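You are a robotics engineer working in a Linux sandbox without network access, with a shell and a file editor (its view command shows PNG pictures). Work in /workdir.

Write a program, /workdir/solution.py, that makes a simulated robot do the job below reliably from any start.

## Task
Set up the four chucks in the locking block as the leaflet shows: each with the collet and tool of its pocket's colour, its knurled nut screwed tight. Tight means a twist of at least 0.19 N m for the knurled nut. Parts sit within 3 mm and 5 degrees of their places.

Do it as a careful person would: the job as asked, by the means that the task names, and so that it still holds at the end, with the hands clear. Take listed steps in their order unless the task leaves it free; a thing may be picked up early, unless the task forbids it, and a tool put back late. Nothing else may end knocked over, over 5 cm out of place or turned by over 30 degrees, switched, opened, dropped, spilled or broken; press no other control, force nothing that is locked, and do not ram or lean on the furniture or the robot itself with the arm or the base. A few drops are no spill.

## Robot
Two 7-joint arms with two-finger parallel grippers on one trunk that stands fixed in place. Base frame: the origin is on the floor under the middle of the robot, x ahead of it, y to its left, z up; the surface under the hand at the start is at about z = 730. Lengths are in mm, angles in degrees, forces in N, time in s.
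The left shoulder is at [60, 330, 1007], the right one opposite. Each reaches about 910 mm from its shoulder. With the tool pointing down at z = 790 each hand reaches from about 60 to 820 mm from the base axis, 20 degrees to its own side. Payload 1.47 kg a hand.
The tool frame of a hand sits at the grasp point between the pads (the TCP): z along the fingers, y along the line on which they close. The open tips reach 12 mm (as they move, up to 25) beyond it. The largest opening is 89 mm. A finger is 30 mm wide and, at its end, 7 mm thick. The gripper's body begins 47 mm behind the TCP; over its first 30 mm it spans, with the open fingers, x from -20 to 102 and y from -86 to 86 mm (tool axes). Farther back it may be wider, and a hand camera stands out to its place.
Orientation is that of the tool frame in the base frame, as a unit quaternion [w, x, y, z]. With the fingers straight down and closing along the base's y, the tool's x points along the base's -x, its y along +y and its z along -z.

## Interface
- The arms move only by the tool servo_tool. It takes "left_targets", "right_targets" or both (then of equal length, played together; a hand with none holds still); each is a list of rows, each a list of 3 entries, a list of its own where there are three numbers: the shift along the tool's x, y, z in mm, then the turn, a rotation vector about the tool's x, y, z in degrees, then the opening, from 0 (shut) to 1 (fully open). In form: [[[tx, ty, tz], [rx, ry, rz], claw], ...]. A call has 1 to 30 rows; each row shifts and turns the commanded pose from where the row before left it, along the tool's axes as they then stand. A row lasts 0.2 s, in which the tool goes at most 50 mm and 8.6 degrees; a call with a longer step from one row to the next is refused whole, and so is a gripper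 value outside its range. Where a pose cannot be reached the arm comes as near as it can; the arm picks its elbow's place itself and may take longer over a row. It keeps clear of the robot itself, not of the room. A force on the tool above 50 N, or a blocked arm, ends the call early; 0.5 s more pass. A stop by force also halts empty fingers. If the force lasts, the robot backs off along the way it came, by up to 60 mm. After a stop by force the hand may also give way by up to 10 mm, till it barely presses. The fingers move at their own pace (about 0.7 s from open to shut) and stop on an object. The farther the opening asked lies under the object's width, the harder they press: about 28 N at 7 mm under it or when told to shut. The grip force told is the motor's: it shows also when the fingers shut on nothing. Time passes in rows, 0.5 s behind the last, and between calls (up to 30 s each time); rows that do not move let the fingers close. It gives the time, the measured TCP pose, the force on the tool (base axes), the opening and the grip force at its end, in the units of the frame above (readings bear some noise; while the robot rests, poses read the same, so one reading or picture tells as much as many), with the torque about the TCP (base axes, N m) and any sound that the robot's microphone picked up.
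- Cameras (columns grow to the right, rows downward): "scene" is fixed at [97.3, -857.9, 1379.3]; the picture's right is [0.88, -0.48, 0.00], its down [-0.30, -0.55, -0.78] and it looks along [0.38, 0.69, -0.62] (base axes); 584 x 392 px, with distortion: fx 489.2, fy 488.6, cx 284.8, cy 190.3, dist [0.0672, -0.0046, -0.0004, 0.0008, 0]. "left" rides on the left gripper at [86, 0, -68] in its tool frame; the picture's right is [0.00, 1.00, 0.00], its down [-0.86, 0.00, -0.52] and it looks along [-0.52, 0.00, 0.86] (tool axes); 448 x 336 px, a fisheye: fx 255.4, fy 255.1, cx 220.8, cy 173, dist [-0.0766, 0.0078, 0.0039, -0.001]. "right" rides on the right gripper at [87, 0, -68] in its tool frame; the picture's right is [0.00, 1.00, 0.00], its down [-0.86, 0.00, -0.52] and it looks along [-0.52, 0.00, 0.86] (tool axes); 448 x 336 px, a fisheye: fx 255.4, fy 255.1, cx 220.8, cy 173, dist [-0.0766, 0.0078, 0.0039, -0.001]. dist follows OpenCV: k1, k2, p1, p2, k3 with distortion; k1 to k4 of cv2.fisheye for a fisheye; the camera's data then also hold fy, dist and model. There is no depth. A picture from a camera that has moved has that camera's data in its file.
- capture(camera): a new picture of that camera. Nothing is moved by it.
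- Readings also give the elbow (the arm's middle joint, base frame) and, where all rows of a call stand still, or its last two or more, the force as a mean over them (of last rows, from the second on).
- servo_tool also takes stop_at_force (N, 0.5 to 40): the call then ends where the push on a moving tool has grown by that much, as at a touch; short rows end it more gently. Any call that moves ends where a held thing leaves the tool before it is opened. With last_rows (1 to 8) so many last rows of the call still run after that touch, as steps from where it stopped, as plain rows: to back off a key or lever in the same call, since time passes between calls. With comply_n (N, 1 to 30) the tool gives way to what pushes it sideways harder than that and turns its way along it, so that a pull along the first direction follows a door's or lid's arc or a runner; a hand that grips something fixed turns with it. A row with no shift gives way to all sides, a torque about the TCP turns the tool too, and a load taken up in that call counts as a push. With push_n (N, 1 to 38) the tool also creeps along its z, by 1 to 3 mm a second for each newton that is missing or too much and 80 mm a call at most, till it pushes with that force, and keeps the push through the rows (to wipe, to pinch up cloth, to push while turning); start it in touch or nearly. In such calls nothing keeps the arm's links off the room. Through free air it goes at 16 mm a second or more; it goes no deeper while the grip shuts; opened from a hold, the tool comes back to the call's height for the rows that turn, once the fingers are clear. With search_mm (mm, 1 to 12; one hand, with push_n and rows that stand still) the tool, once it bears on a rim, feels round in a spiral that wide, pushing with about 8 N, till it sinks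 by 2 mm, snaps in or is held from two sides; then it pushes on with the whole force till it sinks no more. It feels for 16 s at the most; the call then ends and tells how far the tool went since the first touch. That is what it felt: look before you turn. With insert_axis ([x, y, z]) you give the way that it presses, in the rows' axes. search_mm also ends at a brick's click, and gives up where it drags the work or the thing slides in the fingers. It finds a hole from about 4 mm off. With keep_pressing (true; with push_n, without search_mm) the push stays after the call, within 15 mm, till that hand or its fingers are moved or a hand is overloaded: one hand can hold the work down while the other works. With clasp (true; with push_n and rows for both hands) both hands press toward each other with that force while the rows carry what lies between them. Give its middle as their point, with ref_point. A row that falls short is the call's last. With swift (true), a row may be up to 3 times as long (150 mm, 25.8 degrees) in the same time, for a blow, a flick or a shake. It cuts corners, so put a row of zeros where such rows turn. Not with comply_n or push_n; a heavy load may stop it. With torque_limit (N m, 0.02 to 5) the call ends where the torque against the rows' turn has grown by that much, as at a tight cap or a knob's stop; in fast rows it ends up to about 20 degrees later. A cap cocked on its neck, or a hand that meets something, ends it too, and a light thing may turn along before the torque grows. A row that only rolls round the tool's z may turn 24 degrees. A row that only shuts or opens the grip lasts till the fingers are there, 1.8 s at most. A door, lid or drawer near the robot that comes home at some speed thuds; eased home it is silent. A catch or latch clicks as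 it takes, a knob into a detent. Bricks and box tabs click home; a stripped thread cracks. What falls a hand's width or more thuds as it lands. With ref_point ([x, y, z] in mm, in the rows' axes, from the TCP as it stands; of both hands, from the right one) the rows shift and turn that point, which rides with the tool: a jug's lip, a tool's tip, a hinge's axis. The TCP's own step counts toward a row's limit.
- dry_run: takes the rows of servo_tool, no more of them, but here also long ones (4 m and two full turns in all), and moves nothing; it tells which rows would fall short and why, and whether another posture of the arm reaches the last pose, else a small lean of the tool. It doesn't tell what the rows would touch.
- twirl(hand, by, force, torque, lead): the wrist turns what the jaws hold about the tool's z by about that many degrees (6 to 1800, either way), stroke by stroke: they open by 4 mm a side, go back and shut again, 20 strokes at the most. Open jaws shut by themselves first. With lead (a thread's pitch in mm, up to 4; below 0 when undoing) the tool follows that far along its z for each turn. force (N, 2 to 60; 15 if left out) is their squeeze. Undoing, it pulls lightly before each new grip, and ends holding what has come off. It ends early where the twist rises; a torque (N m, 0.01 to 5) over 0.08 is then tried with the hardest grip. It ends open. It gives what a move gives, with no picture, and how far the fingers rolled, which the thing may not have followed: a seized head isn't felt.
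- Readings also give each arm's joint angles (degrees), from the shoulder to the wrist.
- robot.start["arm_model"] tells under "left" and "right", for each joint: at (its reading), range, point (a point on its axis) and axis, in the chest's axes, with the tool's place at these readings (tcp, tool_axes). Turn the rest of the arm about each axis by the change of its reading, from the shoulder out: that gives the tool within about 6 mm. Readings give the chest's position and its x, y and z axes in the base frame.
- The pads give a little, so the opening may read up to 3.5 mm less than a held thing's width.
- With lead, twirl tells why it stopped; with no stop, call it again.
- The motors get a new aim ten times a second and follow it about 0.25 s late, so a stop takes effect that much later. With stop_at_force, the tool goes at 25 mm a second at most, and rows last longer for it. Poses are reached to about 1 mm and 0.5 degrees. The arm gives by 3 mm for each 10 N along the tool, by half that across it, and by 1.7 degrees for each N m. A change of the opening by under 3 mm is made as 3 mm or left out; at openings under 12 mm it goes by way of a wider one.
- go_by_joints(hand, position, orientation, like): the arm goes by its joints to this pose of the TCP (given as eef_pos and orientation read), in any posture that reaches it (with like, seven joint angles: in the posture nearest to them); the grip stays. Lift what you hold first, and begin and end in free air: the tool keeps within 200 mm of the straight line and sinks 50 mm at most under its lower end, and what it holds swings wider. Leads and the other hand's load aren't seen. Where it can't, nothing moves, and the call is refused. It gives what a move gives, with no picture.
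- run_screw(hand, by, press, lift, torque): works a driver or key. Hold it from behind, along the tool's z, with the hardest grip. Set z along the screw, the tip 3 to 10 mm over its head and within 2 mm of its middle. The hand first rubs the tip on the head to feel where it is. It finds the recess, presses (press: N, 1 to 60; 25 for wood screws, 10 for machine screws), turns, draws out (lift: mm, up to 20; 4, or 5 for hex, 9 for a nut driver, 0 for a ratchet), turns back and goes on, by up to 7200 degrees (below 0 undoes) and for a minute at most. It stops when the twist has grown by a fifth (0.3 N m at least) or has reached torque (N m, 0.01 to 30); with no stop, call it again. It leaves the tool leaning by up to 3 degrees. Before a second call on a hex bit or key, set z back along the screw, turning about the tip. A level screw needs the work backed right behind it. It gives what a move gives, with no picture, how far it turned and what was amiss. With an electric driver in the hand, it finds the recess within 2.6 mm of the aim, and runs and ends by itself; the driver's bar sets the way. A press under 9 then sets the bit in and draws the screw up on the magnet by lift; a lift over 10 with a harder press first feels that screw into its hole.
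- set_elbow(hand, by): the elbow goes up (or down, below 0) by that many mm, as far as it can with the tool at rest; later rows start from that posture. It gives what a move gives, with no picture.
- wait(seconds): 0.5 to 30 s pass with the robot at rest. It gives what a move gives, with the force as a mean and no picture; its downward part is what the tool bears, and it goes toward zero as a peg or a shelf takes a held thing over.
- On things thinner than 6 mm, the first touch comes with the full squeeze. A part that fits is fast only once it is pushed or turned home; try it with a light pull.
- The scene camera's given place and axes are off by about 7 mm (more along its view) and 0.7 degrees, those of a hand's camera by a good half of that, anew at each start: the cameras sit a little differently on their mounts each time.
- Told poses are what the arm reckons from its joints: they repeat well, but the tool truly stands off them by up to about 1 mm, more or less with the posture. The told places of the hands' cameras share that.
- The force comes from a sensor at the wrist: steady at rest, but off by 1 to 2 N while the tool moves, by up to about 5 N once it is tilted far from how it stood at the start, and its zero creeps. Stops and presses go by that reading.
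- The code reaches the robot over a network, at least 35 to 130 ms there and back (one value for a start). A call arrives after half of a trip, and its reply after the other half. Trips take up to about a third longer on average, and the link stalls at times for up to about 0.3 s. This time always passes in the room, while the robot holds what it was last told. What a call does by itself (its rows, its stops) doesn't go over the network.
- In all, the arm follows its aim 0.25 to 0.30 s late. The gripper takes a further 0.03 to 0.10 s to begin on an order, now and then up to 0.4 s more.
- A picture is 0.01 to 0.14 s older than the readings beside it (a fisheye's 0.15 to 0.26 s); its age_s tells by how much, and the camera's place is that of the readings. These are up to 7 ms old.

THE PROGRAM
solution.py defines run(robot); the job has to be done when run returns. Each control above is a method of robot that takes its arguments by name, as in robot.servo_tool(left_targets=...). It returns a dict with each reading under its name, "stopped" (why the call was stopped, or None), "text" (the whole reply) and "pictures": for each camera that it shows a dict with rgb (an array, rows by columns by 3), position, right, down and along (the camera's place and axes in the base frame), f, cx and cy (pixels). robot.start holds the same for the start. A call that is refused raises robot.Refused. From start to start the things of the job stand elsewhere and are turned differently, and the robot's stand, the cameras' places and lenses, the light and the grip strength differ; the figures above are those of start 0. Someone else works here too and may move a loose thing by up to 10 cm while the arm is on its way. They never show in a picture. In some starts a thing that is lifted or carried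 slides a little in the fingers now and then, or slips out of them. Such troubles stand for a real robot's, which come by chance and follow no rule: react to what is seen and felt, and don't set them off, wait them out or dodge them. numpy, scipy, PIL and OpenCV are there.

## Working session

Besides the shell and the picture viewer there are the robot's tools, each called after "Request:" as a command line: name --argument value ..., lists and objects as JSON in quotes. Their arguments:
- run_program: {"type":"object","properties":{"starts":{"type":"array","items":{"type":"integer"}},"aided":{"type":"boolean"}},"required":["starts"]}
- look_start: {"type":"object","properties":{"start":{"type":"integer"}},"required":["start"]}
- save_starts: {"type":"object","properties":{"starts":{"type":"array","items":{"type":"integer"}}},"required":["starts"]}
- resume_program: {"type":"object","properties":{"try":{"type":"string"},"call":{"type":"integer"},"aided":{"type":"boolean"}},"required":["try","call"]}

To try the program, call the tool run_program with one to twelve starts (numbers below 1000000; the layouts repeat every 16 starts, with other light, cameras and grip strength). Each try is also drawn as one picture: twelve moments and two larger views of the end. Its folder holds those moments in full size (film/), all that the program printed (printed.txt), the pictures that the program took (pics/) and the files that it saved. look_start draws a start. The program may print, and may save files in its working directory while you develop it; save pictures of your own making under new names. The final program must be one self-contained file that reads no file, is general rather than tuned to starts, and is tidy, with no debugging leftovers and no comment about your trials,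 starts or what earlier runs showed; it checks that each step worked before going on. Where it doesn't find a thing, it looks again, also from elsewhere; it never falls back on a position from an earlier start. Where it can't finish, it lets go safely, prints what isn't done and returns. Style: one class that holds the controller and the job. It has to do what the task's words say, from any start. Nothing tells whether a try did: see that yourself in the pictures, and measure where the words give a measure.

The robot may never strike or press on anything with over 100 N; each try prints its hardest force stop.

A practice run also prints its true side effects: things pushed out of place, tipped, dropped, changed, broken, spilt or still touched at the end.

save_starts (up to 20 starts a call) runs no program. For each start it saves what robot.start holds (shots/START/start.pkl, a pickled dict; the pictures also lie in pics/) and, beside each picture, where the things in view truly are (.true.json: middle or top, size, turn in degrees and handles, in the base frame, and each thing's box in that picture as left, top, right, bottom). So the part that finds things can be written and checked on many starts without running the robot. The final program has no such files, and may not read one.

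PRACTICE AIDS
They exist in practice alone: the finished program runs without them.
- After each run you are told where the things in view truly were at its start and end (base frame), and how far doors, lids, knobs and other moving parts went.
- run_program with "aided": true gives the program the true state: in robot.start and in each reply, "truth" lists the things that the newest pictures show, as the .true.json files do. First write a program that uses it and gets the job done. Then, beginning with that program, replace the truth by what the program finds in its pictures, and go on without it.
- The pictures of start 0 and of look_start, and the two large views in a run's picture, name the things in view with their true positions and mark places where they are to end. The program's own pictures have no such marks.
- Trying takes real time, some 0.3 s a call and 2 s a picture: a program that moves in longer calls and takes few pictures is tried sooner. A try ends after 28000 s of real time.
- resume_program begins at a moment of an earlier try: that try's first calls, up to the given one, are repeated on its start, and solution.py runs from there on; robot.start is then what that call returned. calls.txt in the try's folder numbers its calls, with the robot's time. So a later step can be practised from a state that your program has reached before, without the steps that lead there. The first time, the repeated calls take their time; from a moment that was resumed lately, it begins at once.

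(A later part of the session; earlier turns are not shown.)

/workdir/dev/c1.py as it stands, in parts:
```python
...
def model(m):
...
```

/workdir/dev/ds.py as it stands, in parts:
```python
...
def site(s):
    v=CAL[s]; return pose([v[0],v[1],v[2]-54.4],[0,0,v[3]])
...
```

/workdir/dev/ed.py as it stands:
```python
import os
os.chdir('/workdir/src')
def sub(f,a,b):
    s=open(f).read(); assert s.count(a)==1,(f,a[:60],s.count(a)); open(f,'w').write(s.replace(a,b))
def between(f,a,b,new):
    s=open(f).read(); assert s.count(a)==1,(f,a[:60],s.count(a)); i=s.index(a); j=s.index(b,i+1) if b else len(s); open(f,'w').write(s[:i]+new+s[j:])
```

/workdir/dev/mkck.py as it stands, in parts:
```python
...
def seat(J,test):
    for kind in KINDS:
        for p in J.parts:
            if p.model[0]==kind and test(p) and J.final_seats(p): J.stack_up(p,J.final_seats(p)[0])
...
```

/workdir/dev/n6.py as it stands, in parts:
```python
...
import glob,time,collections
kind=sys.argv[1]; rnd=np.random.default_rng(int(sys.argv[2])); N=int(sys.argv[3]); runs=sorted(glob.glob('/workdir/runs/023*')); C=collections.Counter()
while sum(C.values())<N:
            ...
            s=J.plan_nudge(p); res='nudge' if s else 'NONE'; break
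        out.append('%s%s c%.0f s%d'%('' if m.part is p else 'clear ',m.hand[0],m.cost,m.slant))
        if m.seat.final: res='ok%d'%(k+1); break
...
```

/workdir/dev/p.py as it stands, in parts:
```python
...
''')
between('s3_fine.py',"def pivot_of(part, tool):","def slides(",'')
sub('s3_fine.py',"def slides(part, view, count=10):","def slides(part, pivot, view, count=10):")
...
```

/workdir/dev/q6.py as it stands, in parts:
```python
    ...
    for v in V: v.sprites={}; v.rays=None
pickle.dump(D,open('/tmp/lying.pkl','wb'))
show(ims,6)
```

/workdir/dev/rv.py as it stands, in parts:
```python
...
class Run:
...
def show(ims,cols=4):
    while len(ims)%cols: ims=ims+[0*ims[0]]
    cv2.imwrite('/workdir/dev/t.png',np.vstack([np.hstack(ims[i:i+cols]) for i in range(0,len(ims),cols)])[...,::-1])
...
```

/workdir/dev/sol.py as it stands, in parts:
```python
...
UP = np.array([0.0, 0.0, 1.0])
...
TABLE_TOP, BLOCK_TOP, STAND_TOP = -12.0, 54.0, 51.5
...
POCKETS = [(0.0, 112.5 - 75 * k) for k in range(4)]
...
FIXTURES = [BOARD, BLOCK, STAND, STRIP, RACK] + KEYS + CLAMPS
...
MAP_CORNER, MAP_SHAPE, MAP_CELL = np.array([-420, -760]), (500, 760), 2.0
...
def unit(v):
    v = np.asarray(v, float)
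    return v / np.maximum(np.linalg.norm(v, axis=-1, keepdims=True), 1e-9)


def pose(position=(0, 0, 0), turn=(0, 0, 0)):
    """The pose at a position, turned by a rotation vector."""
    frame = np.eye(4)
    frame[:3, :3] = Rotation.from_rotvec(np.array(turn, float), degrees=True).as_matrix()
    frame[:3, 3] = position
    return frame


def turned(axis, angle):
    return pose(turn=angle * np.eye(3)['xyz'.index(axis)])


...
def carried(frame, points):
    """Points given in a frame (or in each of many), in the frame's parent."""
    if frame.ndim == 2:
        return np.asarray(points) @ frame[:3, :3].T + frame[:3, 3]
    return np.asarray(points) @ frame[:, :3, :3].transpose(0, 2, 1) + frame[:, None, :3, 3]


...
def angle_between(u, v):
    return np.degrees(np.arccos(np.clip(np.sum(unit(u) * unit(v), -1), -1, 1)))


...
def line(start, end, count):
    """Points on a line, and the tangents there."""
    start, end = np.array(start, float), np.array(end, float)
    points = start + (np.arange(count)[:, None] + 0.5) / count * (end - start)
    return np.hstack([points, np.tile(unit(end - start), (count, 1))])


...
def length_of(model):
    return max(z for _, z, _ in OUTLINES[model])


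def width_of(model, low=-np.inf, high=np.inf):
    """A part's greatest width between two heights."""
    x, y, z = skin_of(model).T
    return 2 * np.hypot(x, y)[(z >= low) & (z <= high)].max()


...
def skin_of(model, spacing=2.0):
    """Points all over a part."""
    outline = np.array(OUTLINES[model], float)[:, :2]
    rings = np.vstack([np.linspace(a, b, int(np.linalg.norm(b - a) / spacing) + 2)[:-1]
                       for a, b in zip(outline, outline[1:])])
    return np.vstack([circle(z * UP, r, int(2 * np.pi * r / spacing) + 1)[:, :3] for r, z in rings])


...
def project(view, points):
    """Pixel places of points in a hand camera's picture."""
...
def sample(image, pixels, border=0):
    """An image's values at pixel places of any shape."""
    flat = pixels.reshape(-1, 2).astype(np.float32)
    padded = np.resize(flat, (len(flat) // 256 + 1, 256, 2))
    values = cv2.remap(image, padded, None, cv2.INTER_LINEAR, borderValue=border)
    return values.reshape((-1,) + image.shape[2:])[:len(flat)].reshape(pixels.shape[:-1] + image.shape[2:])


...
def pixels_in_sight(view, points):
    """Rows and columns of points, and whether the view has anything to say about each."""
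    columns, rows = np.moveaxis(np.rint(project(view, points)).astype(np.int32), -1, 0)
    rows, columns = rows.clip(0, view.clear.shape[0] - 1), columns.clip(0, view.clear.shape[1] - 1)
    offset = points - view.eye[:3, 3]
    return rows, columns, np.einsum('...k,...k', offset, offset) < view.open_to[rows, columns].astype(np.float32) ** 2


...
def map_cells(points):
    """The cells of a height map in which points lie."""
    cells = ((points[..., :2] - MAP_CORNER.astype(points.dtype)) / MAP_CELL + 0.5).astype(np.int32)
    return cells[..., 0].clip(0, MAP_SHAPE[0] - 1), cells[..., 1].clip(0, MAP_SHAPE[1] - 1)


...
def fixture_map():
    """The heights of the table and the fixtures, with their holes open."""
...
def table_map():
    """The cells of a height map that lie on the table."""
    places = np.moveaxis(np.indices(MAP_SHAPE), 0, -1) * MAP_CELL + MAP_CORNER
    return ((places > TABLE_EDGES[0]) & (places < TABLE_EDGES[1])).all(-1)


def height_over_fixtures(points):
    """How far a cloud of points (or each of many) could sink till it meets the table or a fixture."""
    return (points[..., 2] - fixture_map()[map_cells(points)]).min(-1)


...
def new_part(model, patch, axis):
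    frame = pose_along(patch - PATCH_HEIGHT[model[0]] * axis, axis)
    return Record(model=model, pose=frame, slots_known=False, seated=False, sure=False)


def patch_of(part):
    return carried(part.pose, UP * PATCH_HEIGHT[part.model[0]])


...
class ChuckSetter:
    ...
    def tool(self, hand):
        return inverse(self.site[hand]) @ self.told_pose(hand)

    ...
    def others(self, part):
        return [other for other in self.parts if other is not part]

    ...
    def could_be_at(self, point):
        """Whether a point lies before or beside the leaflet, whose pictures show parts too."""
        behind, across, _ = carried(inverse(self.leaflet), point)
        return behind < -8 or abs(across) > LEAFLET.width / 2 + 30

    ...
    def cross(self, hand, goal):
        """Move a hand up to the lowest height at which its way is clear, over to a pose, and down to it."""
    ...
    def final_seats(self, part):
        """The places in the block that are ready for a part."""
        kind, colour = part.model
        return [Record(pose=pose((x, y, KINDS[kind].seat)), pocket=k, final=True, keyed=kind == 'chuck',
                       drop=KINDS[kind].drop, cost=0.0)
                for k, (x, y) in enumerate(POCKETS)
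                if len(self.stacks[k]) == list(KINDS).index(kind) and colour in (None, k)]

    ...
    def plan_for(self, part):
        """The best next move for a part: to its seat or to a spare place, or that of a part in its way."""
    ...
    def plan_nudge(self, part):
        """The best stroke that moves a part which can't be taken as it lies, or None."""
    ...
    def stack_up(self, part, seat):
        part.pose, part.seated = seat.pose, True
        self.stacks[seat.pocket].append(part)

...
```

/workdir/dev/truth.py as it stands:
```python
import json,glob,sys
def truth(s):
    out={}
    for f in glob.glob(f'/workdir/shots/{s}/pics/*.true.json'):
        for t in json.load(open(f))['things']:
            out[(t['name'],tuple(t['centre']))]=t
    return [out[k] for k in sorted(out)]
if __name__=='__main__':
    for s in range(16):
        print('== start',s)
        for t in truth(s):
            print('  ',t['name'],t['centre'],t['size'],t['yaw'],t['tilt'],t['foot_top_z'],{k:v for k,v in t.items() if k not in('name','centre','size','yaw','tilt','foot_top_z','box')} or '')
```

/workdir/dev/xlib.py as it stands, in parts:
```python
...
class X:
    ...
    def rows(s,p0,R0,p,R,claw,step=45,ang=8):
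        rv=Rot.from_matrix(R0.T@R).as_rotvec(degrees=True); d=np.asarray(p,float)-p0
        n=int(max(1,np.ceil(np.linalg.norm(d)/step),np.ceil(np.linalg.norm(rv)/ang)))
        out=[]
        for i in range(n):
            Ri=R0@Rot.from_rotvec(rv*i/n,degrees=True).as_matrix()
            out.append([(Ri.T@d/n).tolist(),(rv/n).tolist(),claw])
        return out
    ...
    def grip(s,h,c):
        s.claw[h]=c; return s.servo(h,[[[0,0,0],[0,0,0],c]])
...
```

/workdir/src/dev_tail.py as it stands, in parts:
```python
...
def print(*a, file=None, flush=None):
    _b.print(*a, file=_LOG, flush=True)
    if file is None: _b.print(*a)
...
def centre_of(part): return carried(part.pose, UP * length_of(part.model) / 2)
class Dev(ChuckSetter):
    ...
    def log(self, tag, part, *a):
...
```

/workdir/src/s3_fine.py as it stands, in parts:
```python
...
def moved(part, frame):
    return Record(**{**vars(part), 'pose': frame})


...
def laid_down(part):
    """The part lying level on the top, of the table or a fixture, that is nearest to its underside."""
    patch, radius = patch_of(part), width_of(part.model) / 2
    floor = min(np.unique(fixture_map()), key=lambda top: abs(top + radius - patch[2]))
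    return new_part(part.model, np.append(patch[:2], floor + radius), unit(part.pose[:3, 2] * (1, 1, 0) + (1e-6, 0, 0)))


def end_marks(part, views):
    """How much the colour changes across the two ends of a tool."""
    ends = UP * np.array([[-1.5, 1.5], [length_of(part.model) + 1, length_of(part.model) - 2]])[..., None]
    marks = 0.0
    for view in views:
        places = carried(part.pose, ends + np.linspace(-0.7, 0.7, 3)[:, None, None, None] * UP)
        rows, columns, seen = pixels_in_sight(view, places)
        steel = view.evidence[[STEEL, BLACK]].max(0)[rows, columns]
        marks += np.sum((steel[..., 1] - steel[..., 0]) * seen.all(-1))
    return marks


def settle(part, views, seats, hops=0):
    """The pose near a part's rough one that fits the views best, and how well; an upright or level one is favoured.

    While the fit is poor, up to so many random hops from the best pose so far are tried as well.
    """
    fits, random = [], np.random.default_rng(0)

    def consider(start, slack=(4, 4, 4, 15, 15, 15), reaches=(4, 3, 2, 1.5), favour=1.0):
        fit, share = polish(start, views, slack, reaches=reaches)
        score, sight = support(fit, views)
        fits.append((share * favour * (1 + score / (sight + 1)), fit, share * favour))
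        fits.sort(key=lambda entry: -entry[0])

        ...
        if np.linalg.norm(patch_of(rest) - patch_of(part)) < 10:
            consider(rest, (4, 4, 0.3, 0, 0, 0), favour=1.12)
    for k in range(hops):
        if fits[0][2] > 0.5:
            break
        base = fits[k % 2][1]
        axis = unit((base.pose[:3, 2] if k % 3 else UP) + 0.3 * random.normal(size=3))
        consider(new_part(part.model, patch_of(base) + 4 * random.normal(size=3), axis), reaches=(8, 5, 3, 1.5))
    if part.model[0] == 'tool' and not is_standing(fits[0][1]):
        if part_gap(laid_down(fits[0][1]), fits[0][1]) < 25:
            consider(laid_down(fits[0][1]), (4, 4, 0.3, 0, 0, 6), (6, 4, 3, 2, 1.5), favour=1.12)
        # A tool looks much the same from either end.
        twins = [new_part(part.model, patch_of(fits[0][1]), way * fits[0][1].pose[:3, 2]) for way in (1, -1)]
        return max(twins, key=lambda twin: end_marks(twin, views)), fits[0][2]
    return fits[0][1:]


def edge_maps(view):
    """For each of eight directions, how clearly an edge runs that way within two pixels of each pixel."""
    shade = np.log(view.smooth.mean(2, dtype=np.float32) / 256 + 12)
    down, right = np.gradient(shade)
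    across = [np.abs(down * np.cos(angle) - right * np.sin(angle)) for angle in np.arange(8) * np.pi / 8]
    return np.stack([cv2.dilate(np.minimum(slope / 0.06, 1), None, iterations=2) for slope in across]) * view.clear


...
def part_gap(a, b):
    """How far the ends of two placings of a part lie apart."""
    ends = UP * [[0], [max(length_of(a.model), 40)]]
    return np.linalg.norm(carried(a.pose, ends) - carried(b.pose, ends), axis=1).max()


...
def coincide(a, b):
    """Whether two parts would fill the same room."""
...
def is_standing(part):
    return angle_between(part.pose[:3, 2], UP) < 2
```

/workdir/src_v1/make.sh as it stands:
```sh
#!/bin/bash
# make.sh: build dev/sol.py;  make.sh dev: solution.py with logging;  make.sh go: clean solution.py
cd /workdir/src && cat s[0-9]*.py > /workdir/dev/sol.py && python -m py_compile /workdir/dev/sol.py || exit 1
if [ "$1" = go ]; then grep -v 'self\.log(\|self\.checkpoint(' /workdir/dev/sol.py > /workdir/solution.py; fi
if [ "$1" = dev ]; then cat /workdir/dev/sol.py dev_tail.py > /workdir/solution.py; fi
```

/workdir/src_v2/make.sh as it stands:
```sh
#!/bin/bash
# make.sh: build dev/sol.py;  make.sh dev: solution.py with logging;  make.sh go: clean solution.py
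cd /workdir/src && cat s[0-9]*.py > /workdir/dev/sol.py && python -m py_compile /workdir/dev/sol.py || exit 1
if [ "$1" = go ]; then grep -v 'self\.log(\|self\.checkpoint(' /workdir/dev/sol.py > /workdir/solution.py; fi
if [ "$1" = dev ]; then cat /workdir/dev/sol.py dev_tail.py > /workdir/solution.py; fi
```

```bash
cd /workdir/dev; cat > q2.py <<'E'
from ed import *
between('s3_fine.py','def end_marks(','def settle(','')
between('s3_fine.py',"    if part.model[0] == 'tool' and not is_standing(fits[0][1]):","    return fits[0][1:]",'''    # A fallen tool looks much the same from either end.
    best = fits[0][1]
    for way in (1, -1) if part.model[0] == 'tool' and not is_standing(best) else ():
        twin = new_part(part.model, patch_of(best), way * best.pose[:3, 2])
        consider(twin, (2, 2, 2, 3, 3, 3))
        if part_gap(laid_down(twin), twin) < 25:
            consider(laid_down(twin), (4, 4, 0.3, 0, 0, 6), (6, 4, 3, 2, 1.5), favour=1.12)
''')
sub('s3_fine.py','''        fits.append((share * favour * (1 + score / (sight + 1)), fit, share * favour))
''','''        sunk = np.clip(-height_over_fixtures(carried(fit.pose, skin_of(fit.model, 4.0) * (0.6, 0.6, 1))), 0, 5)
        fits.append((share * favour * (1 + score / (sight + 1)) * (1 - 0.04 * sunk), fit, share * favour))
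''')
E
python q2.py; ../src/make.sh
cat > q7.py <<'E'
from rv import *
D=pickle.load(open('/tmp/lying.pkl','rb'))
for name,c,p,V,oth in D:
    fit,share=settle(p,V,[],8); tw=new_part(p.model,patch_of(p),-p.pose[:3,2]); fit2,share2=settle(tw,V,[],8)
    print(name,c,p.model[1],len(V),'same' if fit.pose[:3,2]@p.pose[:3,2]>0 else 'FLIP','tilt %.0f share %.2f'%(angle_between(fit.pose[:3,2],UP),share),'| from twin','same' if fit2.pose[:3,2]@p.pose[:3,2]>0 else 'FLIP','tilt %.0f share %.2f'%(angle_between(fit2.pose[:3,2],UP),share2))
E
OMP_NUM_THREADS=1 python q7.py
```

```text
022_start4 747 1 4 same tilt 90 share 0.52 | from twin same tilt 90 share 0.52
022_start4 850 2 4 same tilt 90 share 0.63 | from twin same tilt 90 share 0.58
022_start4 865 1 4 same tilt 90 share 0.55 | from twin same tilt 90 share 0.54
022_start4 888 2 4 same tilt 90 share 0.66 | from twin same tilt 90 share 0.64
022_start4 888 1 2 same tilt 93 share 0.54 | from twin FLIP tilt 90 share 0.61
022_start4 942 1 4 same tilt 90 share 0.48 | from twin same tilt 90 share 0.49
022_start5 743 3 4 same tilt 40 share 0.64 | from twin same tilt 40 share 0.64
022_start5 757 3 4 same tilt 41 share 0.61 | from twin same tilt 41 share 0.61
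022_start9 1473 3 2 same tilt 72 share 0.71 | from twin FLIP tilt 108 share 0.69
024_start23 926 1 4 FLIP tilt 90 share 0.50 | from twin FLIP tilt 90 share 0.49
024_start23 1065 0 4 same tilt 47 share 0.71 | from twin same tilt 47 share 0.71
024_start23 1082 0 4 same tilt 47 share 0.71 | from twin same tilt 47 share 0.70
024_start23 1192 0 4 same tilt 90 share 0.60 | from twin same tilt 90 share 0.60
024_start23 1248 1 4 same tilt 90 share 0.51 | from twin same tilt 90 share 0.46
024_start23 1311 0 4 same tilt 90 share 0.61 | from twin same tilt 90 share 0.59
022_start6 565 0 4 same tilt 90 share 0.51 | from twin same tilt 90 share 0.51
022_start6 611 0 4 FLIP tilt 90 share 0.46 | from twin FLIP tilt 90 share 0.46
023_start21 935 0 4 FLIP tilt 90 share 0.51 | from twin FLIP tilt 90 share 0.52
023_start21 988 0 4 same tilt 90 share 0.50 | from twin same tilt 90 share 0.52
027_start103 722 0 3 same tilt 83 share 0.58 | from twin same tilt 83 share 0.57
027_start103 746 0 3 same tilt 83 share 0.57 | from twin same tilt 81 share 0.55
027_start103 768 0 3 same tilt 82 share 0.54 | from twin same tilt 80 share 0.55
027_start103 794 0 3 same tilt 87 share 0.63 | from twin same tilt 85 share 0.62
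027_start103 818 0 3 same tilt 90 share 0.68 | from twin same tilt 90 share 0.68
027_start103 845 0 4 same tilt 90 share 0.58 | from twin same tilt 90 share 0.57
027_start103 853 0 4 same tilt 90 share 0.56 | from twin same tilt 90 share 0.55
027_start103 865 0 4 same tilt 90 share 0.62 | from twin same tilt 90 share 0.62
027_start103 885 0 4 FLIP tilt 90 share 0.59 | from twin FLIP tilt 90 share 0.58
027_start103 910 0 4 same tilt 90 share 0.60 | from twin same tilt 90 share 0.60
027_start103 931 0 4 same tilt 90 share 0.62 | from twin same tilt 90 share 0.61
027_start103 1063 0 4 same tilt 90 share 0.54 | from twin same tilt 90 share 0.59
027_start103 1092 0 4 same tilt 90 share 0.52 | from twin same tilt 85 share 0.57
027_start103 1146 0 4 same tilt 90 share 0.51 | from twin same tilt 90 share 0.50
027_start103 1196 0 4 same tilt 90 share 0.51 | from twin same tilt 90 share 0.54
027_start103 1240 0 4 same tilt 90 share 0.49 | from twin same tilt 90 share 0.55
```

```bash
cd /workdir/dev; cat > q8.py <<'E'
from rv import *
D=pickle.load(open('/tmp/lying.pkl','rb')); rows=[]; out=[]
for name,c,p,V,oth in D:
    fit,share=settle(p,V,[],8); ax=fit.pose[:3,2]
    if (ax@p.pose[:3,2]<0)!=(c==885): ax=-ax
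    s=np.arange(-58,58.1,.5); P=patch_of(fit); r=width_of(p.model)/2; prof=[]; strips=[]
    for v in V:
        side=unit(np.cross(ax,v.eye[:3,3]-P)); pts=P+s[:,None]*ax+np.linspace(-2,2,13)[:,None,None]*r*side
        col=sample(v.smooth,project(v,pts)).astype(np.float32)/256; seen=pixels_in_sight(v,pts[6])[2]
        strips.append(cv2.resize(col.clip(0,255).astype(np.uint8),None,fx=2,fy=1)); prof.append((col,seen,angle_between(ax,v.eye[:3,3]-P)))
    out.append((name,c,p.model,prof))
    im=np.vstack((strips+[0*strips[0]]*4)[:4]+[0*strips[0]]); cv2.putText(im,'%s %d'%(name,c),(3,62),0,.4,(0,255,255),1)
    for z in (-44,length_of(p.model)-44): cv2.line(im,(int((z+58)*4),52),(int((z+58)*4),64),(255,0,255))
    rows.append(im)
pickle.dump(out,open('/tmp/prof.pkl','wb')); show(rows,3)
E
OMP_NUM_THREADS=1 python q8.py
```

```text
(no output)
```

View /workdir/dev/t.png

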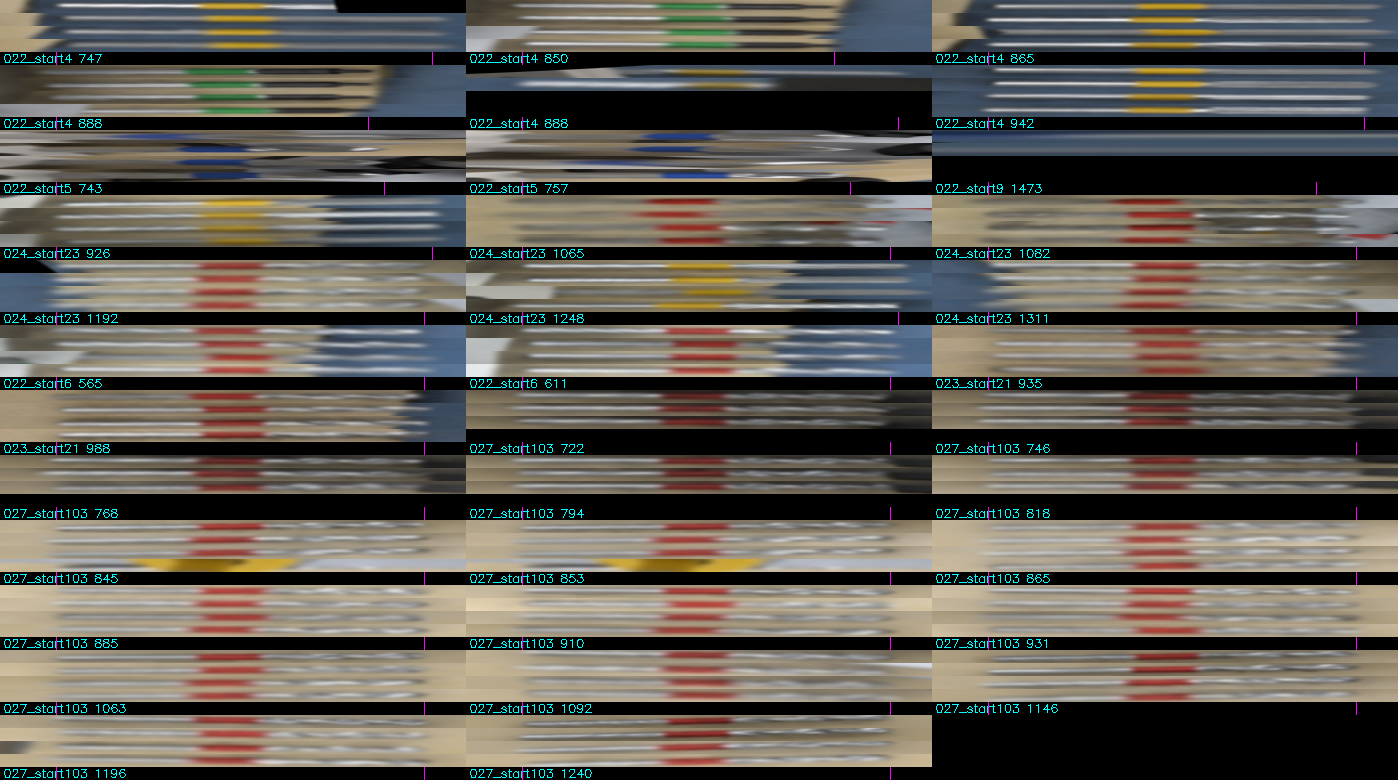

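```bash
cd /workdir/dev; cat > q9.py <<'E'
from ds import *
s=np.arange(-58,58.1,.5)
for name,c,model,prof in pickle.load(open('/tmp/prof.pkl','rb')):
    L=length_of(model); res=[]
    for way in (1,-1):
        G=[];W=[];Rg=[]
        for col,seen,ang in prof:
            col=np.log(col[:,::way]+12); seen=seen[::way]
            g=np.linalg.norm(np.gradient(col[4:9],axis=1),axis=2).mean(0)*100; w=seen*np.sin(np.radians(ang))**2
            ridge=np.minimum(*[np.linalg.norm(col[4:9]-col[k],axis=2).mean(0) for k in (1,11)])*100
            G.append(g*w);W.append(w);Rg.append(ridge*w)
        G=np.sum(G,0)/(np.sum(W,0)+.2); Rg=np.sum(Rg,0)/(np.sum(W,0)+.2)
        z=lambda a,b:(s>=a-44)&(s<=b-44)
        res.append([G[z(-1.5,1.5)].mean(), G[z(L-3,L+.5)].mean(), -G[z(4,31)].mean(), -G[z(-7,-3)].mean(), Rg[z(1,4)].mean()-Rg[z(-5,-2)].mean(), Rg[z(L-5,L-2)].mean()-Rg[z(L+1,L+4)].mean()])
    d=np.subtract(*res); print('%-14s %5d %d'%(name,c,model[1]),d.round(1),'| grad %.1f ridge %.1f all %.1f'%(d[0]+d[1]+2*d[2]+d[3],d[4]+d[5],d[0]+d[1]+3*d[2]+d[3]+(d[4]+d[5])/4))
E
OMP_NUM_THREADS=1 python q9.py
```

```text
022_start4       747 1 [10.7 -7.8 -0.3 -8.8 37.   6.5] | grad -6.5 ridge 43.4 all 4.1
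022_start4       850 2 [ 5.9  4.3  2.4 -3.1 30.6 54.1] | grad 12.0 ridge 84.7 all 35.6
022_start4       865 1 [14.7 -3.7  0.3 -3.7 69.1 30.6] | grad 8.0 ridge 99.8 all 33.3
022_start4       888 2 [ 2.6  3.9  3.4 -3.3 32.6 59.4] | grad 10.2 ridge 92.1 all 36.6
022_start4       888 1 [ 8.4  0.9 -0.1  1.1 56.6 16.1] | grad 10.2 ridge 72.7 all 28.3
022_start4       942 1 [ 9.7  3.1  0.1  3.9 53.3 55.5] | grad 16.9 ridge 108.8 all 44.2
022_start5       743 3 [-1.2 12.2  3.4  4.  19.3 -9.2] | grad 21.8 ridge 10.2 all 27.8
022_start5       757 3 [ -4.4   6.6   2.9   1.3   0.7 -20.1] | grad 9.3 ridge -19.5 all 7.4
022_start9      1473 3 [ 0.1 -0.3 -0.3  0.  -0.6 -0.1] | grad -0.6 ridge -0.6 all -1.1
024_start23      926 1 [ 4.1 -0.4 -0.4  0.6 12.4 54.4] | grad 3.6 ridge 66.8 all 19.9
024_start23     1065 0 [ 0.3  0.5  1.5  1.  -3.9  0.4] | grad 4.7 ridge -3.6 all 5.2
024_start23     1082 0 [ 1.1  1.   1.4  2.3  9.  -0.8] | grad 7.2 ridge 8.2 all 10.7
024_start23     1192 0 [ 4.2 -0.2  1.3  1.6 13.2 -9.2] | grad 8.2 ridge 4.0 all 10.5
024_start23     1248 1 [ 7.   1.6  0.   1.8 25.1 52.5] | grad 10.3 ridge 77.6 all 29.8
024_start23     1311 0 [ 3.3  1.4  1.3  1.3 16.7 -5.7] | grad 8.6 ridge 11.0 all 12.7
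022_start6       565 0 [ 4.6  2.2  1.3  1.3 -7.7 42.9] | grad 10.6 ridge 35.2 all 20.6
022_start6       611 0 [ 3.8  0.1  1.8 -2.   7.3 32.1] | grad 5.5 ridge 39.4 all 17.1
023_start21      935 0 [-1.2  4.6  1.6  5.  27.7 39.3] | grad 11.7 ridge 67.0 all 30.0
023_start21      988 0 [-0.2  5.9  2.1  5.9 35.1 41.2] | grad 15.8 ridge 76.3 all 37.0
027_start103     722 0 [ -2.1  10.3   2.1   6.9 -11.7   6.2] | grad 19.2 ridge -5.6 all 19.8
027_start103     746 0 [-1.9  7.3  1.9  7.1 -6.9  3.8] | grad 16.4 ridge -3.1 all 17.5
027_start103     768 0 [-1.7  8.4  2.3  6.3  2.1  1.4] | grad 17.5 ridge 3.5 all 20.6
027_start103     794 0 [-1.9  9.9  2.3  7.1 15.5  6.9] | grad 19.6 ridge 22.4 all 27.5
027_start103     818 0 [ -0.7   6.8   1.7   8.8  24.  -18.8] | grad 18.4 ridge 5.2 all 21.5
027_start103     845 0 [-0.6  3.3  1.7  2.7 13.7 -1.2] | grad 8.7 ridge 12.5 all 13.6
027_start103     853 0 [-0.8  3.   1.9  3.  12.1  1.1] | grad 9.0 ridge 13.2 all 14.2
027_start103     865 0 [-1.1  1.5  1.6  1.3  4.6 -1.5] | grad 4.8 ridge 3.2 all 7.1
027_start103     885 0 [-1.9  3.1  1.6  3.   7.4  8.7] | grad 7.4 ridge 16.1 all 13.0
027_start103     910 0 [-1.2  2.7  1.7  2.5  6.9  4.2] | grad 7.3 ridge 11.2 all 11.8
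027_start103     931 0 [-0.5  1.9  1.7  1.9 10.9  9.6] | grad 6.8 ridge 20.5 all 13.7
027_start103    1063 0 [-2.8  3.1  1.9  2.3  3.6 10.2] | grad 6.4 ridge 13.8 all 11.9
027_start103    1092 0 [-0.4  1.8  1.3  1.9  1.7  3.4] | grad 5.9 ridge 5.1 all 8.4
027_start103    1146 0 [-1.8  2.9  1.8  1.7  2.5 -1. ] | grad 6.4 ridge 1.5 all 8.6
027_start103    1196 0 [-1.2  2.2  1.7  1.9  8.3  6.7] | grad 6.4 ridge 15.0 all 11.9
027_start103    1240 0 [-0.3  2.   0.8  1.6 -6.  14.5] | grad 4.9 ridge 8.4 all 7.8
```

```bash
cd /workdir/dev; cat > q2.py <<'E'
from ed import *
between('s3_fine.py',"    # A fallen tool looks much","def edge_maps",'''    if part.model[0] != 'tool' or is_standing(fits[0][1]):
        return fits[0][1:]
    for twin in twins(fits[0][1]):
        if part_gap(laid_down(twin), twin) < 25:
            consider(laid_down(twin), (4, 4, 0.3, 0, 0, 6), (6, 4, 3, 2, 1.5), favour=1.12)
    return max(twins(fits[0][1]), key=lambda twin: end_marks(twin, views)), fits[0][2]


''')
sub('s3_fine.py','''def settle(part, views, seats, hops=0):''','''def twins(part):
    """A part as it is, and turned end for end about its patch."""
    return [new_part(part.model, patch_of(part), way * part.pose[:3, 2]) for way in (1, -1)]


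def end_marks(tool, views):
    """How well views bear out which end of a tool is which: it ends where it should, and its shank is plain."""
    end, marks = length_of(tool.model), 0.0
    heights = np.arange(-6, end + 5, 0.5)

    def stretches(*spans):
        return sum(weight * ((heights >= low) & (heights < high)) / (high - low) for low, high, weight in spans)

    changing = stretches((-1.5, 1.5, 1), (end - 3, end + 0.5, 1), (4, 31, -3))
    standing_out = stretches((-5, -2, -1), (1, 4, 1), (end - 5, end - 2, 1), (end + 1, end + 4, -1))
    for view in views:
        side = np.cross(tool.pose[:3, 2], unit(view.eye[:3, 3] - patch_of(tool)))
        offsets = np.outer((-0.85, 0.85, -0.3, 0, 0.3), width_of(tool.model) * unit(side))
        points = carried(tool.pose, np.outer(heights, UP)) + offsets[:, None]
        shades = np.log(sample(view.smooth, project(view, points)) / 256 + 12)
        change = np.linalg.norm(np.gradient(shades[2:], axis=1), axis=2).mean(0)
        contrast = np.linalg.norm(shades[2:] - shades[:2, None], axis=3).mean(1).min(0)
        marks += side @ side * pixels_in_sight(view, points[3])[2] @ (change * changing + contrast * standing_out / 5)
    return marks


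def settle(part, views, seats, hops=0):''')
E
python q2.py; ../src/make.sh
cat > q7.py <<'E'
from rv import *
D=pickle.load(open('/tmp/lying.pkl','rb'))
for name,c,p,V,oth in D:
    fit,share=settle(p,V,[],8); tw=new_part(p.model,patch_of(p),-p.pose[:3,2]); fit2,share2=settle(tw,V,[],8)
    mg=lambda f:-np.diff([end_marks(t,V) for t in twins(f)])[0]
    print(name,c,p.model[1],len(V),'same' if fit.pose[:3,2]@p.pose[:3,2]>0 else 'FLIP','tilt %.0f share %.2f mg %.2f'%(angle_between(fit.pose[:3,2],UP),share,mg(fit)),'| from twin','same' if fit2.pose[:3,2]@p.pose[:3,2]>0 else 'FLIP','tilt %.0f share %.2f mg %.2f'%(angle_between(fit2.pose[:3,2],UP),share2,mg(fit2)))
E
OMP_NUM_THREADS=1 python q7.py
```

```text
022_start4 747 1 4 same tilt 90 share 0.52 mg 0.89 | from twin same tilt 90 share 0.52 mg 0.89
022_start4 850 2 4 same tilt 90 share 0.63 mg 2.59 | from twin same tilt 90 share 0.58 mg 2.90
022_start4 865 1 4 same tilt 90 share 0.55 mg 2.19 | from twin same tilt 90 share 0.54 mg 2.21
022_start4 888 2 4 same tilt 90 share 0.66 mg 2.27 | from twin same tilt 90 share 0.64 mg 2.14
022_start4 888 1 2 same tilt 93 share 0.54 mg 0.50 | from twin FLIP tilt 90 share 0.61 mg 0.35
022_start4 942 1 4 same tilt 90 share 0.48 mg 2.50 | from twin same tilt 90 share 0.49 mg 2.53
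022_start5 743 3 4 same tilt 40 share 0.63 mg 1.10 | from twin same tilt 41 share 0.51 mg 1.13
022_start5 757 3 4 same tilt 41 share 0.61 mg 0.40 | from twin same tilt 40 share 0.49 mg 0.50
022_start9 1473 3 2 FLIP tilt 110 share 0.66 mg 0.01 | from twin FLIP tilt 108 share 0.68 mg 0.00
024_start23 926 1 4 same tilt 90 share 0.50 mg 1.20 | from twin same tilt 90 share 0.49 mg 1.18
024_start23 1065 0 4 same tilt 47 share 0.70 mg 0.26 | from twin FLIP tilt 133 share 0.64 mg 0.23
024_start23 1082 0 4 same tilt 47 share 0.71 mg 0.56 | from twin same tilt 47 share 0.66 mg 0.64
024_start23 1192 0 4 same tilt 90 share 0.60 mg 0.68 | from twin same tilt 90 share 0.60 mg 0.67
024_start23 1248 1 4 same tilt 90 share 0.51 mg 1.39 | from twin same tilt 90 share 0.46 mg 1.45
024_start23 1311 0 4 same tilt 90 share 0.61 mg 0.70 | from twin same tilt 90 share 0.59 mg 0.70
022_start6 565 0 4 same tilt 90 share 0.51 mg 1.11 | from twin same tilt 90 share 0.51 mg 1.10
022_start6 611 0 4 same tilt 90 share 0.46 mg 1.17 | from twin same tilt 90 share 0.46 mg 1.15
023_start21 935 0 4 same tilt 90 share 0.51 mg 1.43 | from twin same tilt 90 share 0.52 mg 1.42
023_start21 988 0 4 same tilt 90 share 0.50 mg 1.95 | from twin same tilt 90 share 0.52 mg 1.96
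027_start103 722 0 3 same tilt 83 share 0.58 mg 0.84 | from twin FLIP tilt 98 share 0.51 mg 0.46
027_start103 746 0 3 same tilt 83 share 0.57 mg 0.60 | from twin same tilt 90 share 0.55 mg 0.38
027_start103 768 0 3 same tilt 82 share 0.54 mg 0.85 | from twin same tilt 90 share 0.55 mg 1.00
027_start103 794 0 3 same tilt 87 share 0.61 mg 1.09 | from twin same tilt 90 share 0.67 mg 1.26
027_start103 818 0 3 same tilt 90 share 0.68 mg 0.72 | from twin same tilt 90 share 0.68 mg 0.72
027_start103 845 0 4 same tilt 90 share 0.58 mg 0.51 | from twin same tilt 90 share 0.57 mg 0.50
027_start103 853 0 4 same tilt 90 share 0.56 mg 0.49 | from twin same tilt 90 share 0.55 mg 0.52
027_start103 865 0 4 same tilt 90 share 0.62 mg 0.40 | from twin same tilt 90 share 0.62 mg 0.39
027_start103 885 0 4 FLIP tilt 90 share 0.59 mg 0.62 | from twin FLIP tilt 90 share 0.58 mg 0.62
027_start103 910 0 4 same tilt 90 share 0.60 mg 0.57 | from twin same tilt 90 share 0.60 mg 0.57
027_start103 931 0 4 same tilt 90 share 0.62 mg 0.73 | from twin same tilt 90 share 0.61 mg 0.73
027_start103 1063 0 4 same tilt 90 share 0.54 mg 0.58 | from twin same tilt 90 share 0.59 mg 0.57
027_start103 1092 0 4 same tilt 90 share 0.52 mg 0.46 | from twin same tilt 90 share 0.52 mg 0.45
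027_start103 1146 0 4 same tilt 90 share 0.51 mg 0.51 | from twin same tilt 90 share 0.50 mg 0.51
027_start103 1196 0 4 same tilt 90 share 0.51 mg 0.63 | from twin same tilt 90 share 0.54 mg 0.70
027_start103 1240 0 4 same tilt 90 share 0.49 mg 0.43 | from twin same tilt 90 share 0.55 mg 1.11
```

```bash
cd /workdir/dev; cat > q2.py <<'E'
from ed import *
sub('s3_fine.py','''    for twin in twins(fits[0][1]):
''','''    for twin in twins(fits[0][1]):
        consider(twin, (2, 2, 2, 3, 3, 3))
''')
E
python q2.py; ../src/make.sh; OMP_NUM_THREADS=1 python q7.py | grep -n FLIP; rm /tmp/lying.pkl
```

```text
5:022_start4 888 1 2 same tilt 93 share 0.54 mg 0.50 | from twin FLIP tilt 90 share 0.61 mg 0.35
9:022_start9 1473 3 2 FLIP tilt 108 share 0.71 mg 0.01 | from twin FLIP tilt 108 share 0.69 mg 0.01
28:027_start103 885 0 4 FLIP tilt 90 share 0.59 mg 0.62 | from twin FLIP tilt 90 share 0.58 mg 0.62
```

```bash
cd /workdir/dev; cat > n7.py <<'E'
# coverage of the planner for dropped parts, also tight against walls; nudges are played through
from rv import *
import glob,time,collections
kind=sys.argv[1]; rnd=np.random.default_rng(int(sys.argv[2])); N=int(sys.argv[3]); runs=sorted(glob.glob('/workdir/runs/023*')); C=collections.Counter()
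def free(q,J,p):
    sk=carried(q.pose,skin_of(p.model)); low=sk[:,2].min(); c=sk.mean(0)
    H=ndimage.grey_closing(fixture_map(),21) if 0 else fixture_map()
    return height_over_fixtures(sk)>-0.1 and not any(coincide(q,o) for o in J.others(p)) and table_map()[map_cells(sk)].all() and all(J.could_be_at(x) for x in sk[::50]) and abs(H[map_cells(c)]-low)<1 and abs(HC[map_cells(c)]-low)<1
HC=np.full(MAP_SHAPE,TABLE_TOP); X,Y=(np.indices(MAP_SHAPE).T*MAP_CELL+MAP_CORNER).T
for x0,x1,y0,y1,top,_,_ in FIXTURES: HC[(X>=x0)&(X<=x1)&(Y>=y0)&(Y<=y1)&(HC<top)]=top
while sum(C.values())<N:
    d=rnd.choice(runs); J=Run(d,kind).J; J.failures=[]
    p=rnd.choice([p for p in J.parts if p.model[0]==kind]); yaw=rnd.uniform(0,360)
    wall=rnd.random()<.5
    if wall and rnd.random()<.7: yaw=90*rnd.integers(4)+rnd.normal()*3
    tilt={'chuck':rnd.choice([100,76]),'collet':83,'tool':90,'nut':rnd.choice([90,180,0])}[kind]
    goal=np.append(POCKETS[p.model[1] if p.model[1] is not None else rnd.integers(4)],0); f=rnd.uniform(0,1)**1.5
    c=patch_of(p)*(1-f)+f*goal+np.append(rnd.normal(size=2)*45,0)
    q=new_part(p.model,c,carried(turned('z',yaw)@turned('y',tilt),UP)); q.pose[2,3]-=height_over_fixtures(carried(q.pose,skin_of(p.model)))
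    if not free(q,J,p): continue
    if wall:
        step=carried(turned('z',90*rnd.integers(4)),(1,0,0))
        for k in range(60):
            t=moved(q,pose(step)@q.pose)
            if not free(t,J,p): break
            q=t
        else: continue
        if height_over_fixtures(carried(t.pose,skin_of(p.model)))>-0.1: continue
    p.pose=q.pose; p.slots_known=kind=='chuck'; out=[]; res='loop'; at=centre_of(p).round(); t=time.time(); ax=q.pose[:3,2].round(1)
    J.parked={'right'}
    for o in sorted([o for o in J.parts if o.model[0]==kind and o is not p],key=lambda o:rnd.random())[:rnd.integers(4)]:
        seats=J.final_seats(o); J.stack_up(o,seats[rnd.integers(len(seats))])
    if any(coincide(p,o) for o in J.others(p)): continue
    nud=0
    for k in range(9):
        m=J.plan_for(p)
        if m is None:
            s=J.plan_nudge(p)
            if s is None: res='NONE'; break
            nud+=1; J.failures.append(s); length=min(1.6*max(s.overlap+3,1.6),s.way)/2 if s.rolls else s.way
            out.append('%s(%d,%d)%.0f'%('roll' if s.rolls else 'PUSH',*s.ahead[:2].round(),length)); p.pose=pose(s.ahead*length)@p.pose; p.pose[2,3]-=height_over_fixtures(carried(p.pose,skin_of(p.model)*(.9,.9,1))); continue
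        out.append('%s%s c%.0f s%d'%('' if m.part is p else 'clear ',m.hand[0],m.cost,m.grip.slant))
        if m.seat.final: res='ok%d'%(k+1-nud)+'n'*(nud>0); break
        m.part.pose=m.seat.pose
    C[res]+=1
    if res[:2]!='ok' or k>2 or nud: print(d[-11:],'site',J.site['left'][:2,3].round(),p.model,'at',at,'axis',ax,res,*out,'%.0fs'%(time.time()-t),flush=True)
print(kind,dict(C))
E
export OMP_NUM_THREADS=1; (timeout 560 python n7.py tool 1 60 > o0.txt 2>&1 &); timeout 560 python n7.py chuck 1 50 > o1.txt 2>&1; sleep 5; cat o0.txt o1.txt
```

```text
023_start12 site [540. -71.] ('tool', 2) at [ 66. -89.   5.] axis [-0.1 -1.   0. ] ok2n roll(1,0)15 r c79 s-90 r c44 s-90 4s
023_start20 site [488.  30.] ('tool', 3) at [  63. -180.    6.] axis [-0.  1.  0.] ok1n roll(1,0)14 l c54 s-90 3s
023_start22 site [ 540. -121.] ('tool', 1) at [-19.  -0.  58.] axis [-0.9  0.4  0. ] ok1n PUSH(-1,0)30 l c36 s-60 4s
023_start14 site [490.  29.] ('tool', 3) at [  64. -158.    6.] axis [ 0. -1.  0.] ok1n roll(1,0)15 r c46 s-90 3s
023_start20 site [488.  30.] ('tool', 0) at [ 40. -45.  57.] axis [-0.2  1.   0. ] ok2n roll(1,0)15 roll(1,0)10 roll(1,0)15 l c91 s-90 l c56 s-90 9s
023_start20 site [488.  30.] ('tool', 0) at [ 47. -60.   3.] axis [-0.1 -1.   0. ] ok1n roll(1,0)2 roll(1,0)3 roll(1,0)8 roll(1,0)13 roll(1,0)15 l c56 s-90 12s
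023_start12 site [540. -71.] ('tool', 3) at [   8. -254.    6.] axis [-0.1 -1.   0. ] ok2n roll(-1,0)12 roll(-1,0)15 r c81 s90 l c45 s75 7s
023_start14 site [490.  29.] ('tool', 1) at [   7. -203.    4.] axis [-0.1 -1.   0. ] ok1n PUSH(0,-1)30 roll(-1,0)14 r c59 s-90 4s
023_start22 site [ 540. -121.] ('tool', 0) at [-33.  -9.  57.] axis [-0.1 -1.   0. ] ok1n roll(-1,0)9 roll(-1,0)15 roll(-1,0)13 roll(-1,0)15 r c55 s-90 9s
023_start20 site [488.  30.] ('tool', 0) at [  62. -194.    3.] axis [-0. -1.  0.] ok2n roll(1,0)13 r c87 s-90 l c56 s-90 4s
023_start21 site [640.  79.] ('tool', 1) at [  64. -315.    4.] axis [-0.1  1.   0. ] ok3n clear r c8 s0 roll(1,0)4 roll(1,0)8 roll(1,0)15 r c84 s-90 r c50 s-90 9s
023_start20 site [488.  30.] ('tool', 3) at [  17. -229.    6.] axis [0. 1. 0.] ok2n clear l c4 s0 roll(-1,0)4 roll(-1,0)8 roll(-1,0)14 r c47 s-90 8s
023_start13 site [589. -70.] ('tool', 3) at [ 68. -87.   6.] axis [ 0.1 -1.   0. ] ok1n roll(1,0)15 r c47 s-90 3s
tool {'ok1': 34, 'ok2': 13, 'ok2n': 5, 'ok1n': 7, 'ok3n': 1}
chuck {'ok2': 43, 'ok1': 3, 'ok3': 4}
```

```bash
cd /workdir/dev; export OMP_NUM_THREADS=1; ( (timeout 560 python n7.py tool 2 150 | grep -v ' ok[123]n \(roll[^ ]* \)*[lr] ' > o0.txt 2>&1; timeout 200 python n7.py chuck 2 100 >> o0.txt) &) ; (timeout 280 python n7.py collet 1 120; timeout 280 python n7.py nut 1 120) > o1.txt 2>&1; sleep 5; cat o0.txt o1.txt
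```

```text
023_start21 site [640.  79.] ('tool', 3) at [  74. -180.    6.] axis [-0.3  1.   0. ] ok2n PUSH(0,-1)30 clear r c8 s0 PUSH(0,-1)30 r c72 s-75 9s
023_start21 site [640.  79.] ('tool', 3) at [  15. -195.    6.] axis [-0.  1.  0.] ok1n roll(-1,0)6 roll(-1,0)10 PUSH(0,-1)30 roll(-1,0)15 r c52 s-90 9s
023_start22 site [ 540. -121.] ('tool', 2) at [-12.  -3.  59.] axis [ 0.9 -0.4  0. ] ok2n PUSH(-1,0)30 l c71 s90 r c43 s-90 6s
023_start20 site [488.  30.] ('tool', 2) at [  36. -184.    5.] axis [1. 0. 0.] ok1n PUSH(1,0)30 l c54 s-90 2s
023_start13 site [589. -70.] ('tool', 3) at [ -38. -173.    6.] axis [ 0.9 -0.4  0. ] ok2n clear r c6 s0 roll(0,-1)15 r c52 s90 4s
023_start10 site [ 540. -121.] ('tool', 0) at [  77. -228.    3.] axis [-0.2 -1.   0. ] ok2n clear r c6 s0 roll(1,0)15 r c64 s-90 4s
023_start13 site [589. -70.] ('tool', 0) at [46. 46.  3.] axis [-0. -1.  0.] ok2n clear r c6 s0 roll(1,0)2 roll(1,0)3 roll(1,0)7 roll(1,0)10 roll(1,0)15 r c59 s90 12s
023_start21 site [640.  79.] ('tool', 0) at [  63. -126.    3.] axis [ 0.2 -1.   0. ] ok1n PUSH(0,-1)30 r c56 s90 3s
023_start21 site [640.  79.] ('tool', 0) at [ 97. -20.   3.] axis [0.2 1.  0. ] ok2n clear l c13 s15 roll(-1,0)15 l c64 s-90 5s
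023_start13 site [589. -70.] ('tool', 1) at [-20. -56.  58.] axis [-0.9  0.5  0. ] ok1n PUSH(-1,1)30 l c30 s-30 3s
023_start22 site [ 540. -121.] ('tool', 0) at [   5. -339.    3.] axis [0.3 1.  0. ] ok2n clear r c8 s0 roll(-1,0)15 roll(-1,0)15 r c65 s-90 7s
023_start13 site [589. -70.] ('tool', 2) at [  11. -272.    5.] axis [-0.1  1.   0. ] ok3n clear r c6 s0 clear r c6 s0 roll(-1,0)7 roll(-1,0)15 r c57 s-90 7s
023_start22 site [ 540. -121.] ('tool', 1) at [-17. -18.  58.] axis [-0.9 -0.5  0. ] ok1n PUSH(-1,-1)30 r c41 s-30 4s
023_start13 site [589. -70.] ('tool', 3) at [   2. -222.    6.] axis [ 0.2 -1.   0. ] ok3n clear r c6 s0 clear r c6 s0 roll(-1,0)15 r c52 s90 5s
023_start22 site [ 540. -121.] ('tool', 1) at [   1. -202.    4.] axis [0.1 1.  0. ] ok2n PUSH(0,-1)30 r c83 s-90 r c50 s-90 4s
023_start22 site [ 540. -121.] ('tool', 0) at [ -37. -185.    3.] axis [ 0.7 -0.7  0. ] ok2n clear r c6 s0 roll(-1,-1)15 r c65 s-90 4s
023_start13 site [589. -70.] ('tool', 3) at [  -9. -178.    6.] axis [1.  0.2 0. ] ok3n clear r c6 s0 PUSH(-1,0)30 r c76 s90 l c41 s-90 6s
023_start21 site [640.  79.] ('tool', 1) at [-10. -75.  58.] axis [-1.   0.1  0. ] ok1n PUSH(-1,0)30 l c36 s-60 4s
023_start21 site [640.  79.] ('tool', 1) at [-48.  15.   4.] axis [-0.1  1.   0. ] ok2n clear l c4 s0 roll(-1,0)2 roll(-1,0)4 roll(-1,0)12 roll(-1,0)15 roll(-1,0)15 l c49 s-90 13s
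023_start12 site [540. -71.] ('tool', 2) at [   9. -194.    5.] axis [-0.  1.  0.] ok2n roll(-1,0)10 roll(-1,0)8 PUSH(0,-1)30 r c84 s90 l c50 s-90 10s
023_start21 site [640.  79.] ('tool', 1) at [  79. -122.    4.] axis [ 0.5 -0.9  0. ] ok2n clear l c12 s15 roll(-1,0)8 r c61 s90 8s
023_start15 site [ 639. -121.] ('tool', 0) at [  0. -10.  57.] axis [0.9 0.5 0. ] ok1n PUSH(1,0)30 r c55 s90 3s
023_start15 site [ 639. -121.] ('tool', 0) at [-10.   0.  57.] axis [-0.9  0.5  0. ] ok1n PUSH(-1,0)30 l c38 s-30 3s
tool {'ok2n': 18, 'ok1n': 24, 'ok1': 74, 'ok2': 31, 'ok3n': 3}
023_start20 site [488.  30.] ('chuck', None) at [ 34. 179.  26.] axis [-1.   0.2 -0.2] ok4n clear l c4 s0 PUSH(1,0)30 l c110 s-90 l c51 s75 l c3 s0 12s
023_start10 site [ 540. -121.] ('chuck', None) at [65. 98. 26.] axis [-0.   1.  -0.2] ok3n clear r c4 s0 roll(1,0)15 l c138 s-75 l c3 s0 5s
023_start14 site [490.  29.] ('collet', 0) at [ 25. 388.  12.] axis [-0.7 -0.7  0.1] ok1n PUSH(1,1)30 l c61 s-90 8s
023_start20 site [488.  30.] ('collet', 2) at [-54.   4.  12.] axis [ 0.  -1.   0.1] ok1n roll(-1,0)10 roll(-1,0)15 l c60 s75 9s
023_start12 site [540. -71.] ('collet', 1) at [ 90. 238.  11.] axis [-0.1 -1.   0.1] ok1n PUSH(0,1)30 PUSH(0,1)30 PUSH(0,1)30 l c105 s105 11s
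023_start13 site [589. -70.] ('collet', 3) at [-54. -93.  12.] axis [-0.   1.   0.1] ok1n roll(-1,0)10 roll(-1,0)15 l c51 s-90 10s
023_start15 site [ 639. -121.] ('collet', 1) at [ 78. 198.  11.] axis [-1.  -0.   0.1] loop PUSH(-1,0)30 PUSH(1,0)30 PUSH(-1,0)30 PUSH(1,0)30 PUSH(-1,0)30 PUSH(1,0)30 PUSH(-1,0)30 PUSH(1,0)30 PUSH(-1,0)30 21s
023_start15 site [ 639. -121.] ('collet', 3) at [ 24. -81.  66.] axis [-0.6  0.8  0.1] ok2n roll(1,1)15 r c53 s75 r c5 s0 5s
023_start22 site [ 540. -121.] ('collet', 0) at [-53. 194.  12.] axis [-0.9  0.4  0.1] ok2n clear l c5 s0 PUSH(-1,0)10 r c40 s75 6s
023_start15 site [ 639. -121.] ('collet', 1) at [ 86. 308.  12.] axis [-0.4 -0.9  0.1] loop PUSH(0,1)30 clear l c10 s15 PUSH(0,1)30 PUSH(0,-1)30 PUSH(0,1)30 PUSH(0,-1)30 PUSH(0,1)30 PUSH(0,-1)30 PUSH(0,1)30 43s
023_start15 site [ 639. -121.] ('collet', 2) at [-40. -33.  65.] axis [0.7 0.7 0.1] ok2n roll(-1,1)15 l c49 s-45 r c5 s0 7s
023_start12 site [540. -71.] ('collet', 0) at [ 21. 139.  66.] axis [ 0.7 -0.7  0.1] ok1n roll(1,1)15 roll(1,1)15 l c35 s75 9s
023_start13 site [589. -70.] ('nut', None) at [   4. -179.   11.] axis [ 0. -0. -1.] ok3n PUSH(0,-1)30 r c54 s-120 r c51 s-45 l c2 s0 18s
023_start12 site [540. -71.] ('nut', None) at [   2. -197.   21.] axis [-0.  1.  0.] ok3n PUSH(0,-1)30 roll(-1,0)15 l c43 s-75 l c29 s60 r c6 s0 13s
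023_start10 site [ 540. -121.] ('nut', None) at [-63. -77.  21.] axis [-0.  1.  0.] ok2n roll(-1,0)15 roll(-1,0)15 l c41 s60 l c2 s0 12s
023_start12 site [540. -71.] ('nut', None) at [ 40. -92.  75.] axis [-0.4  0.9  0. ] ok3n roll(1,0)15 l c43 s-75 l c29 s60 l c3 s0 13s
```

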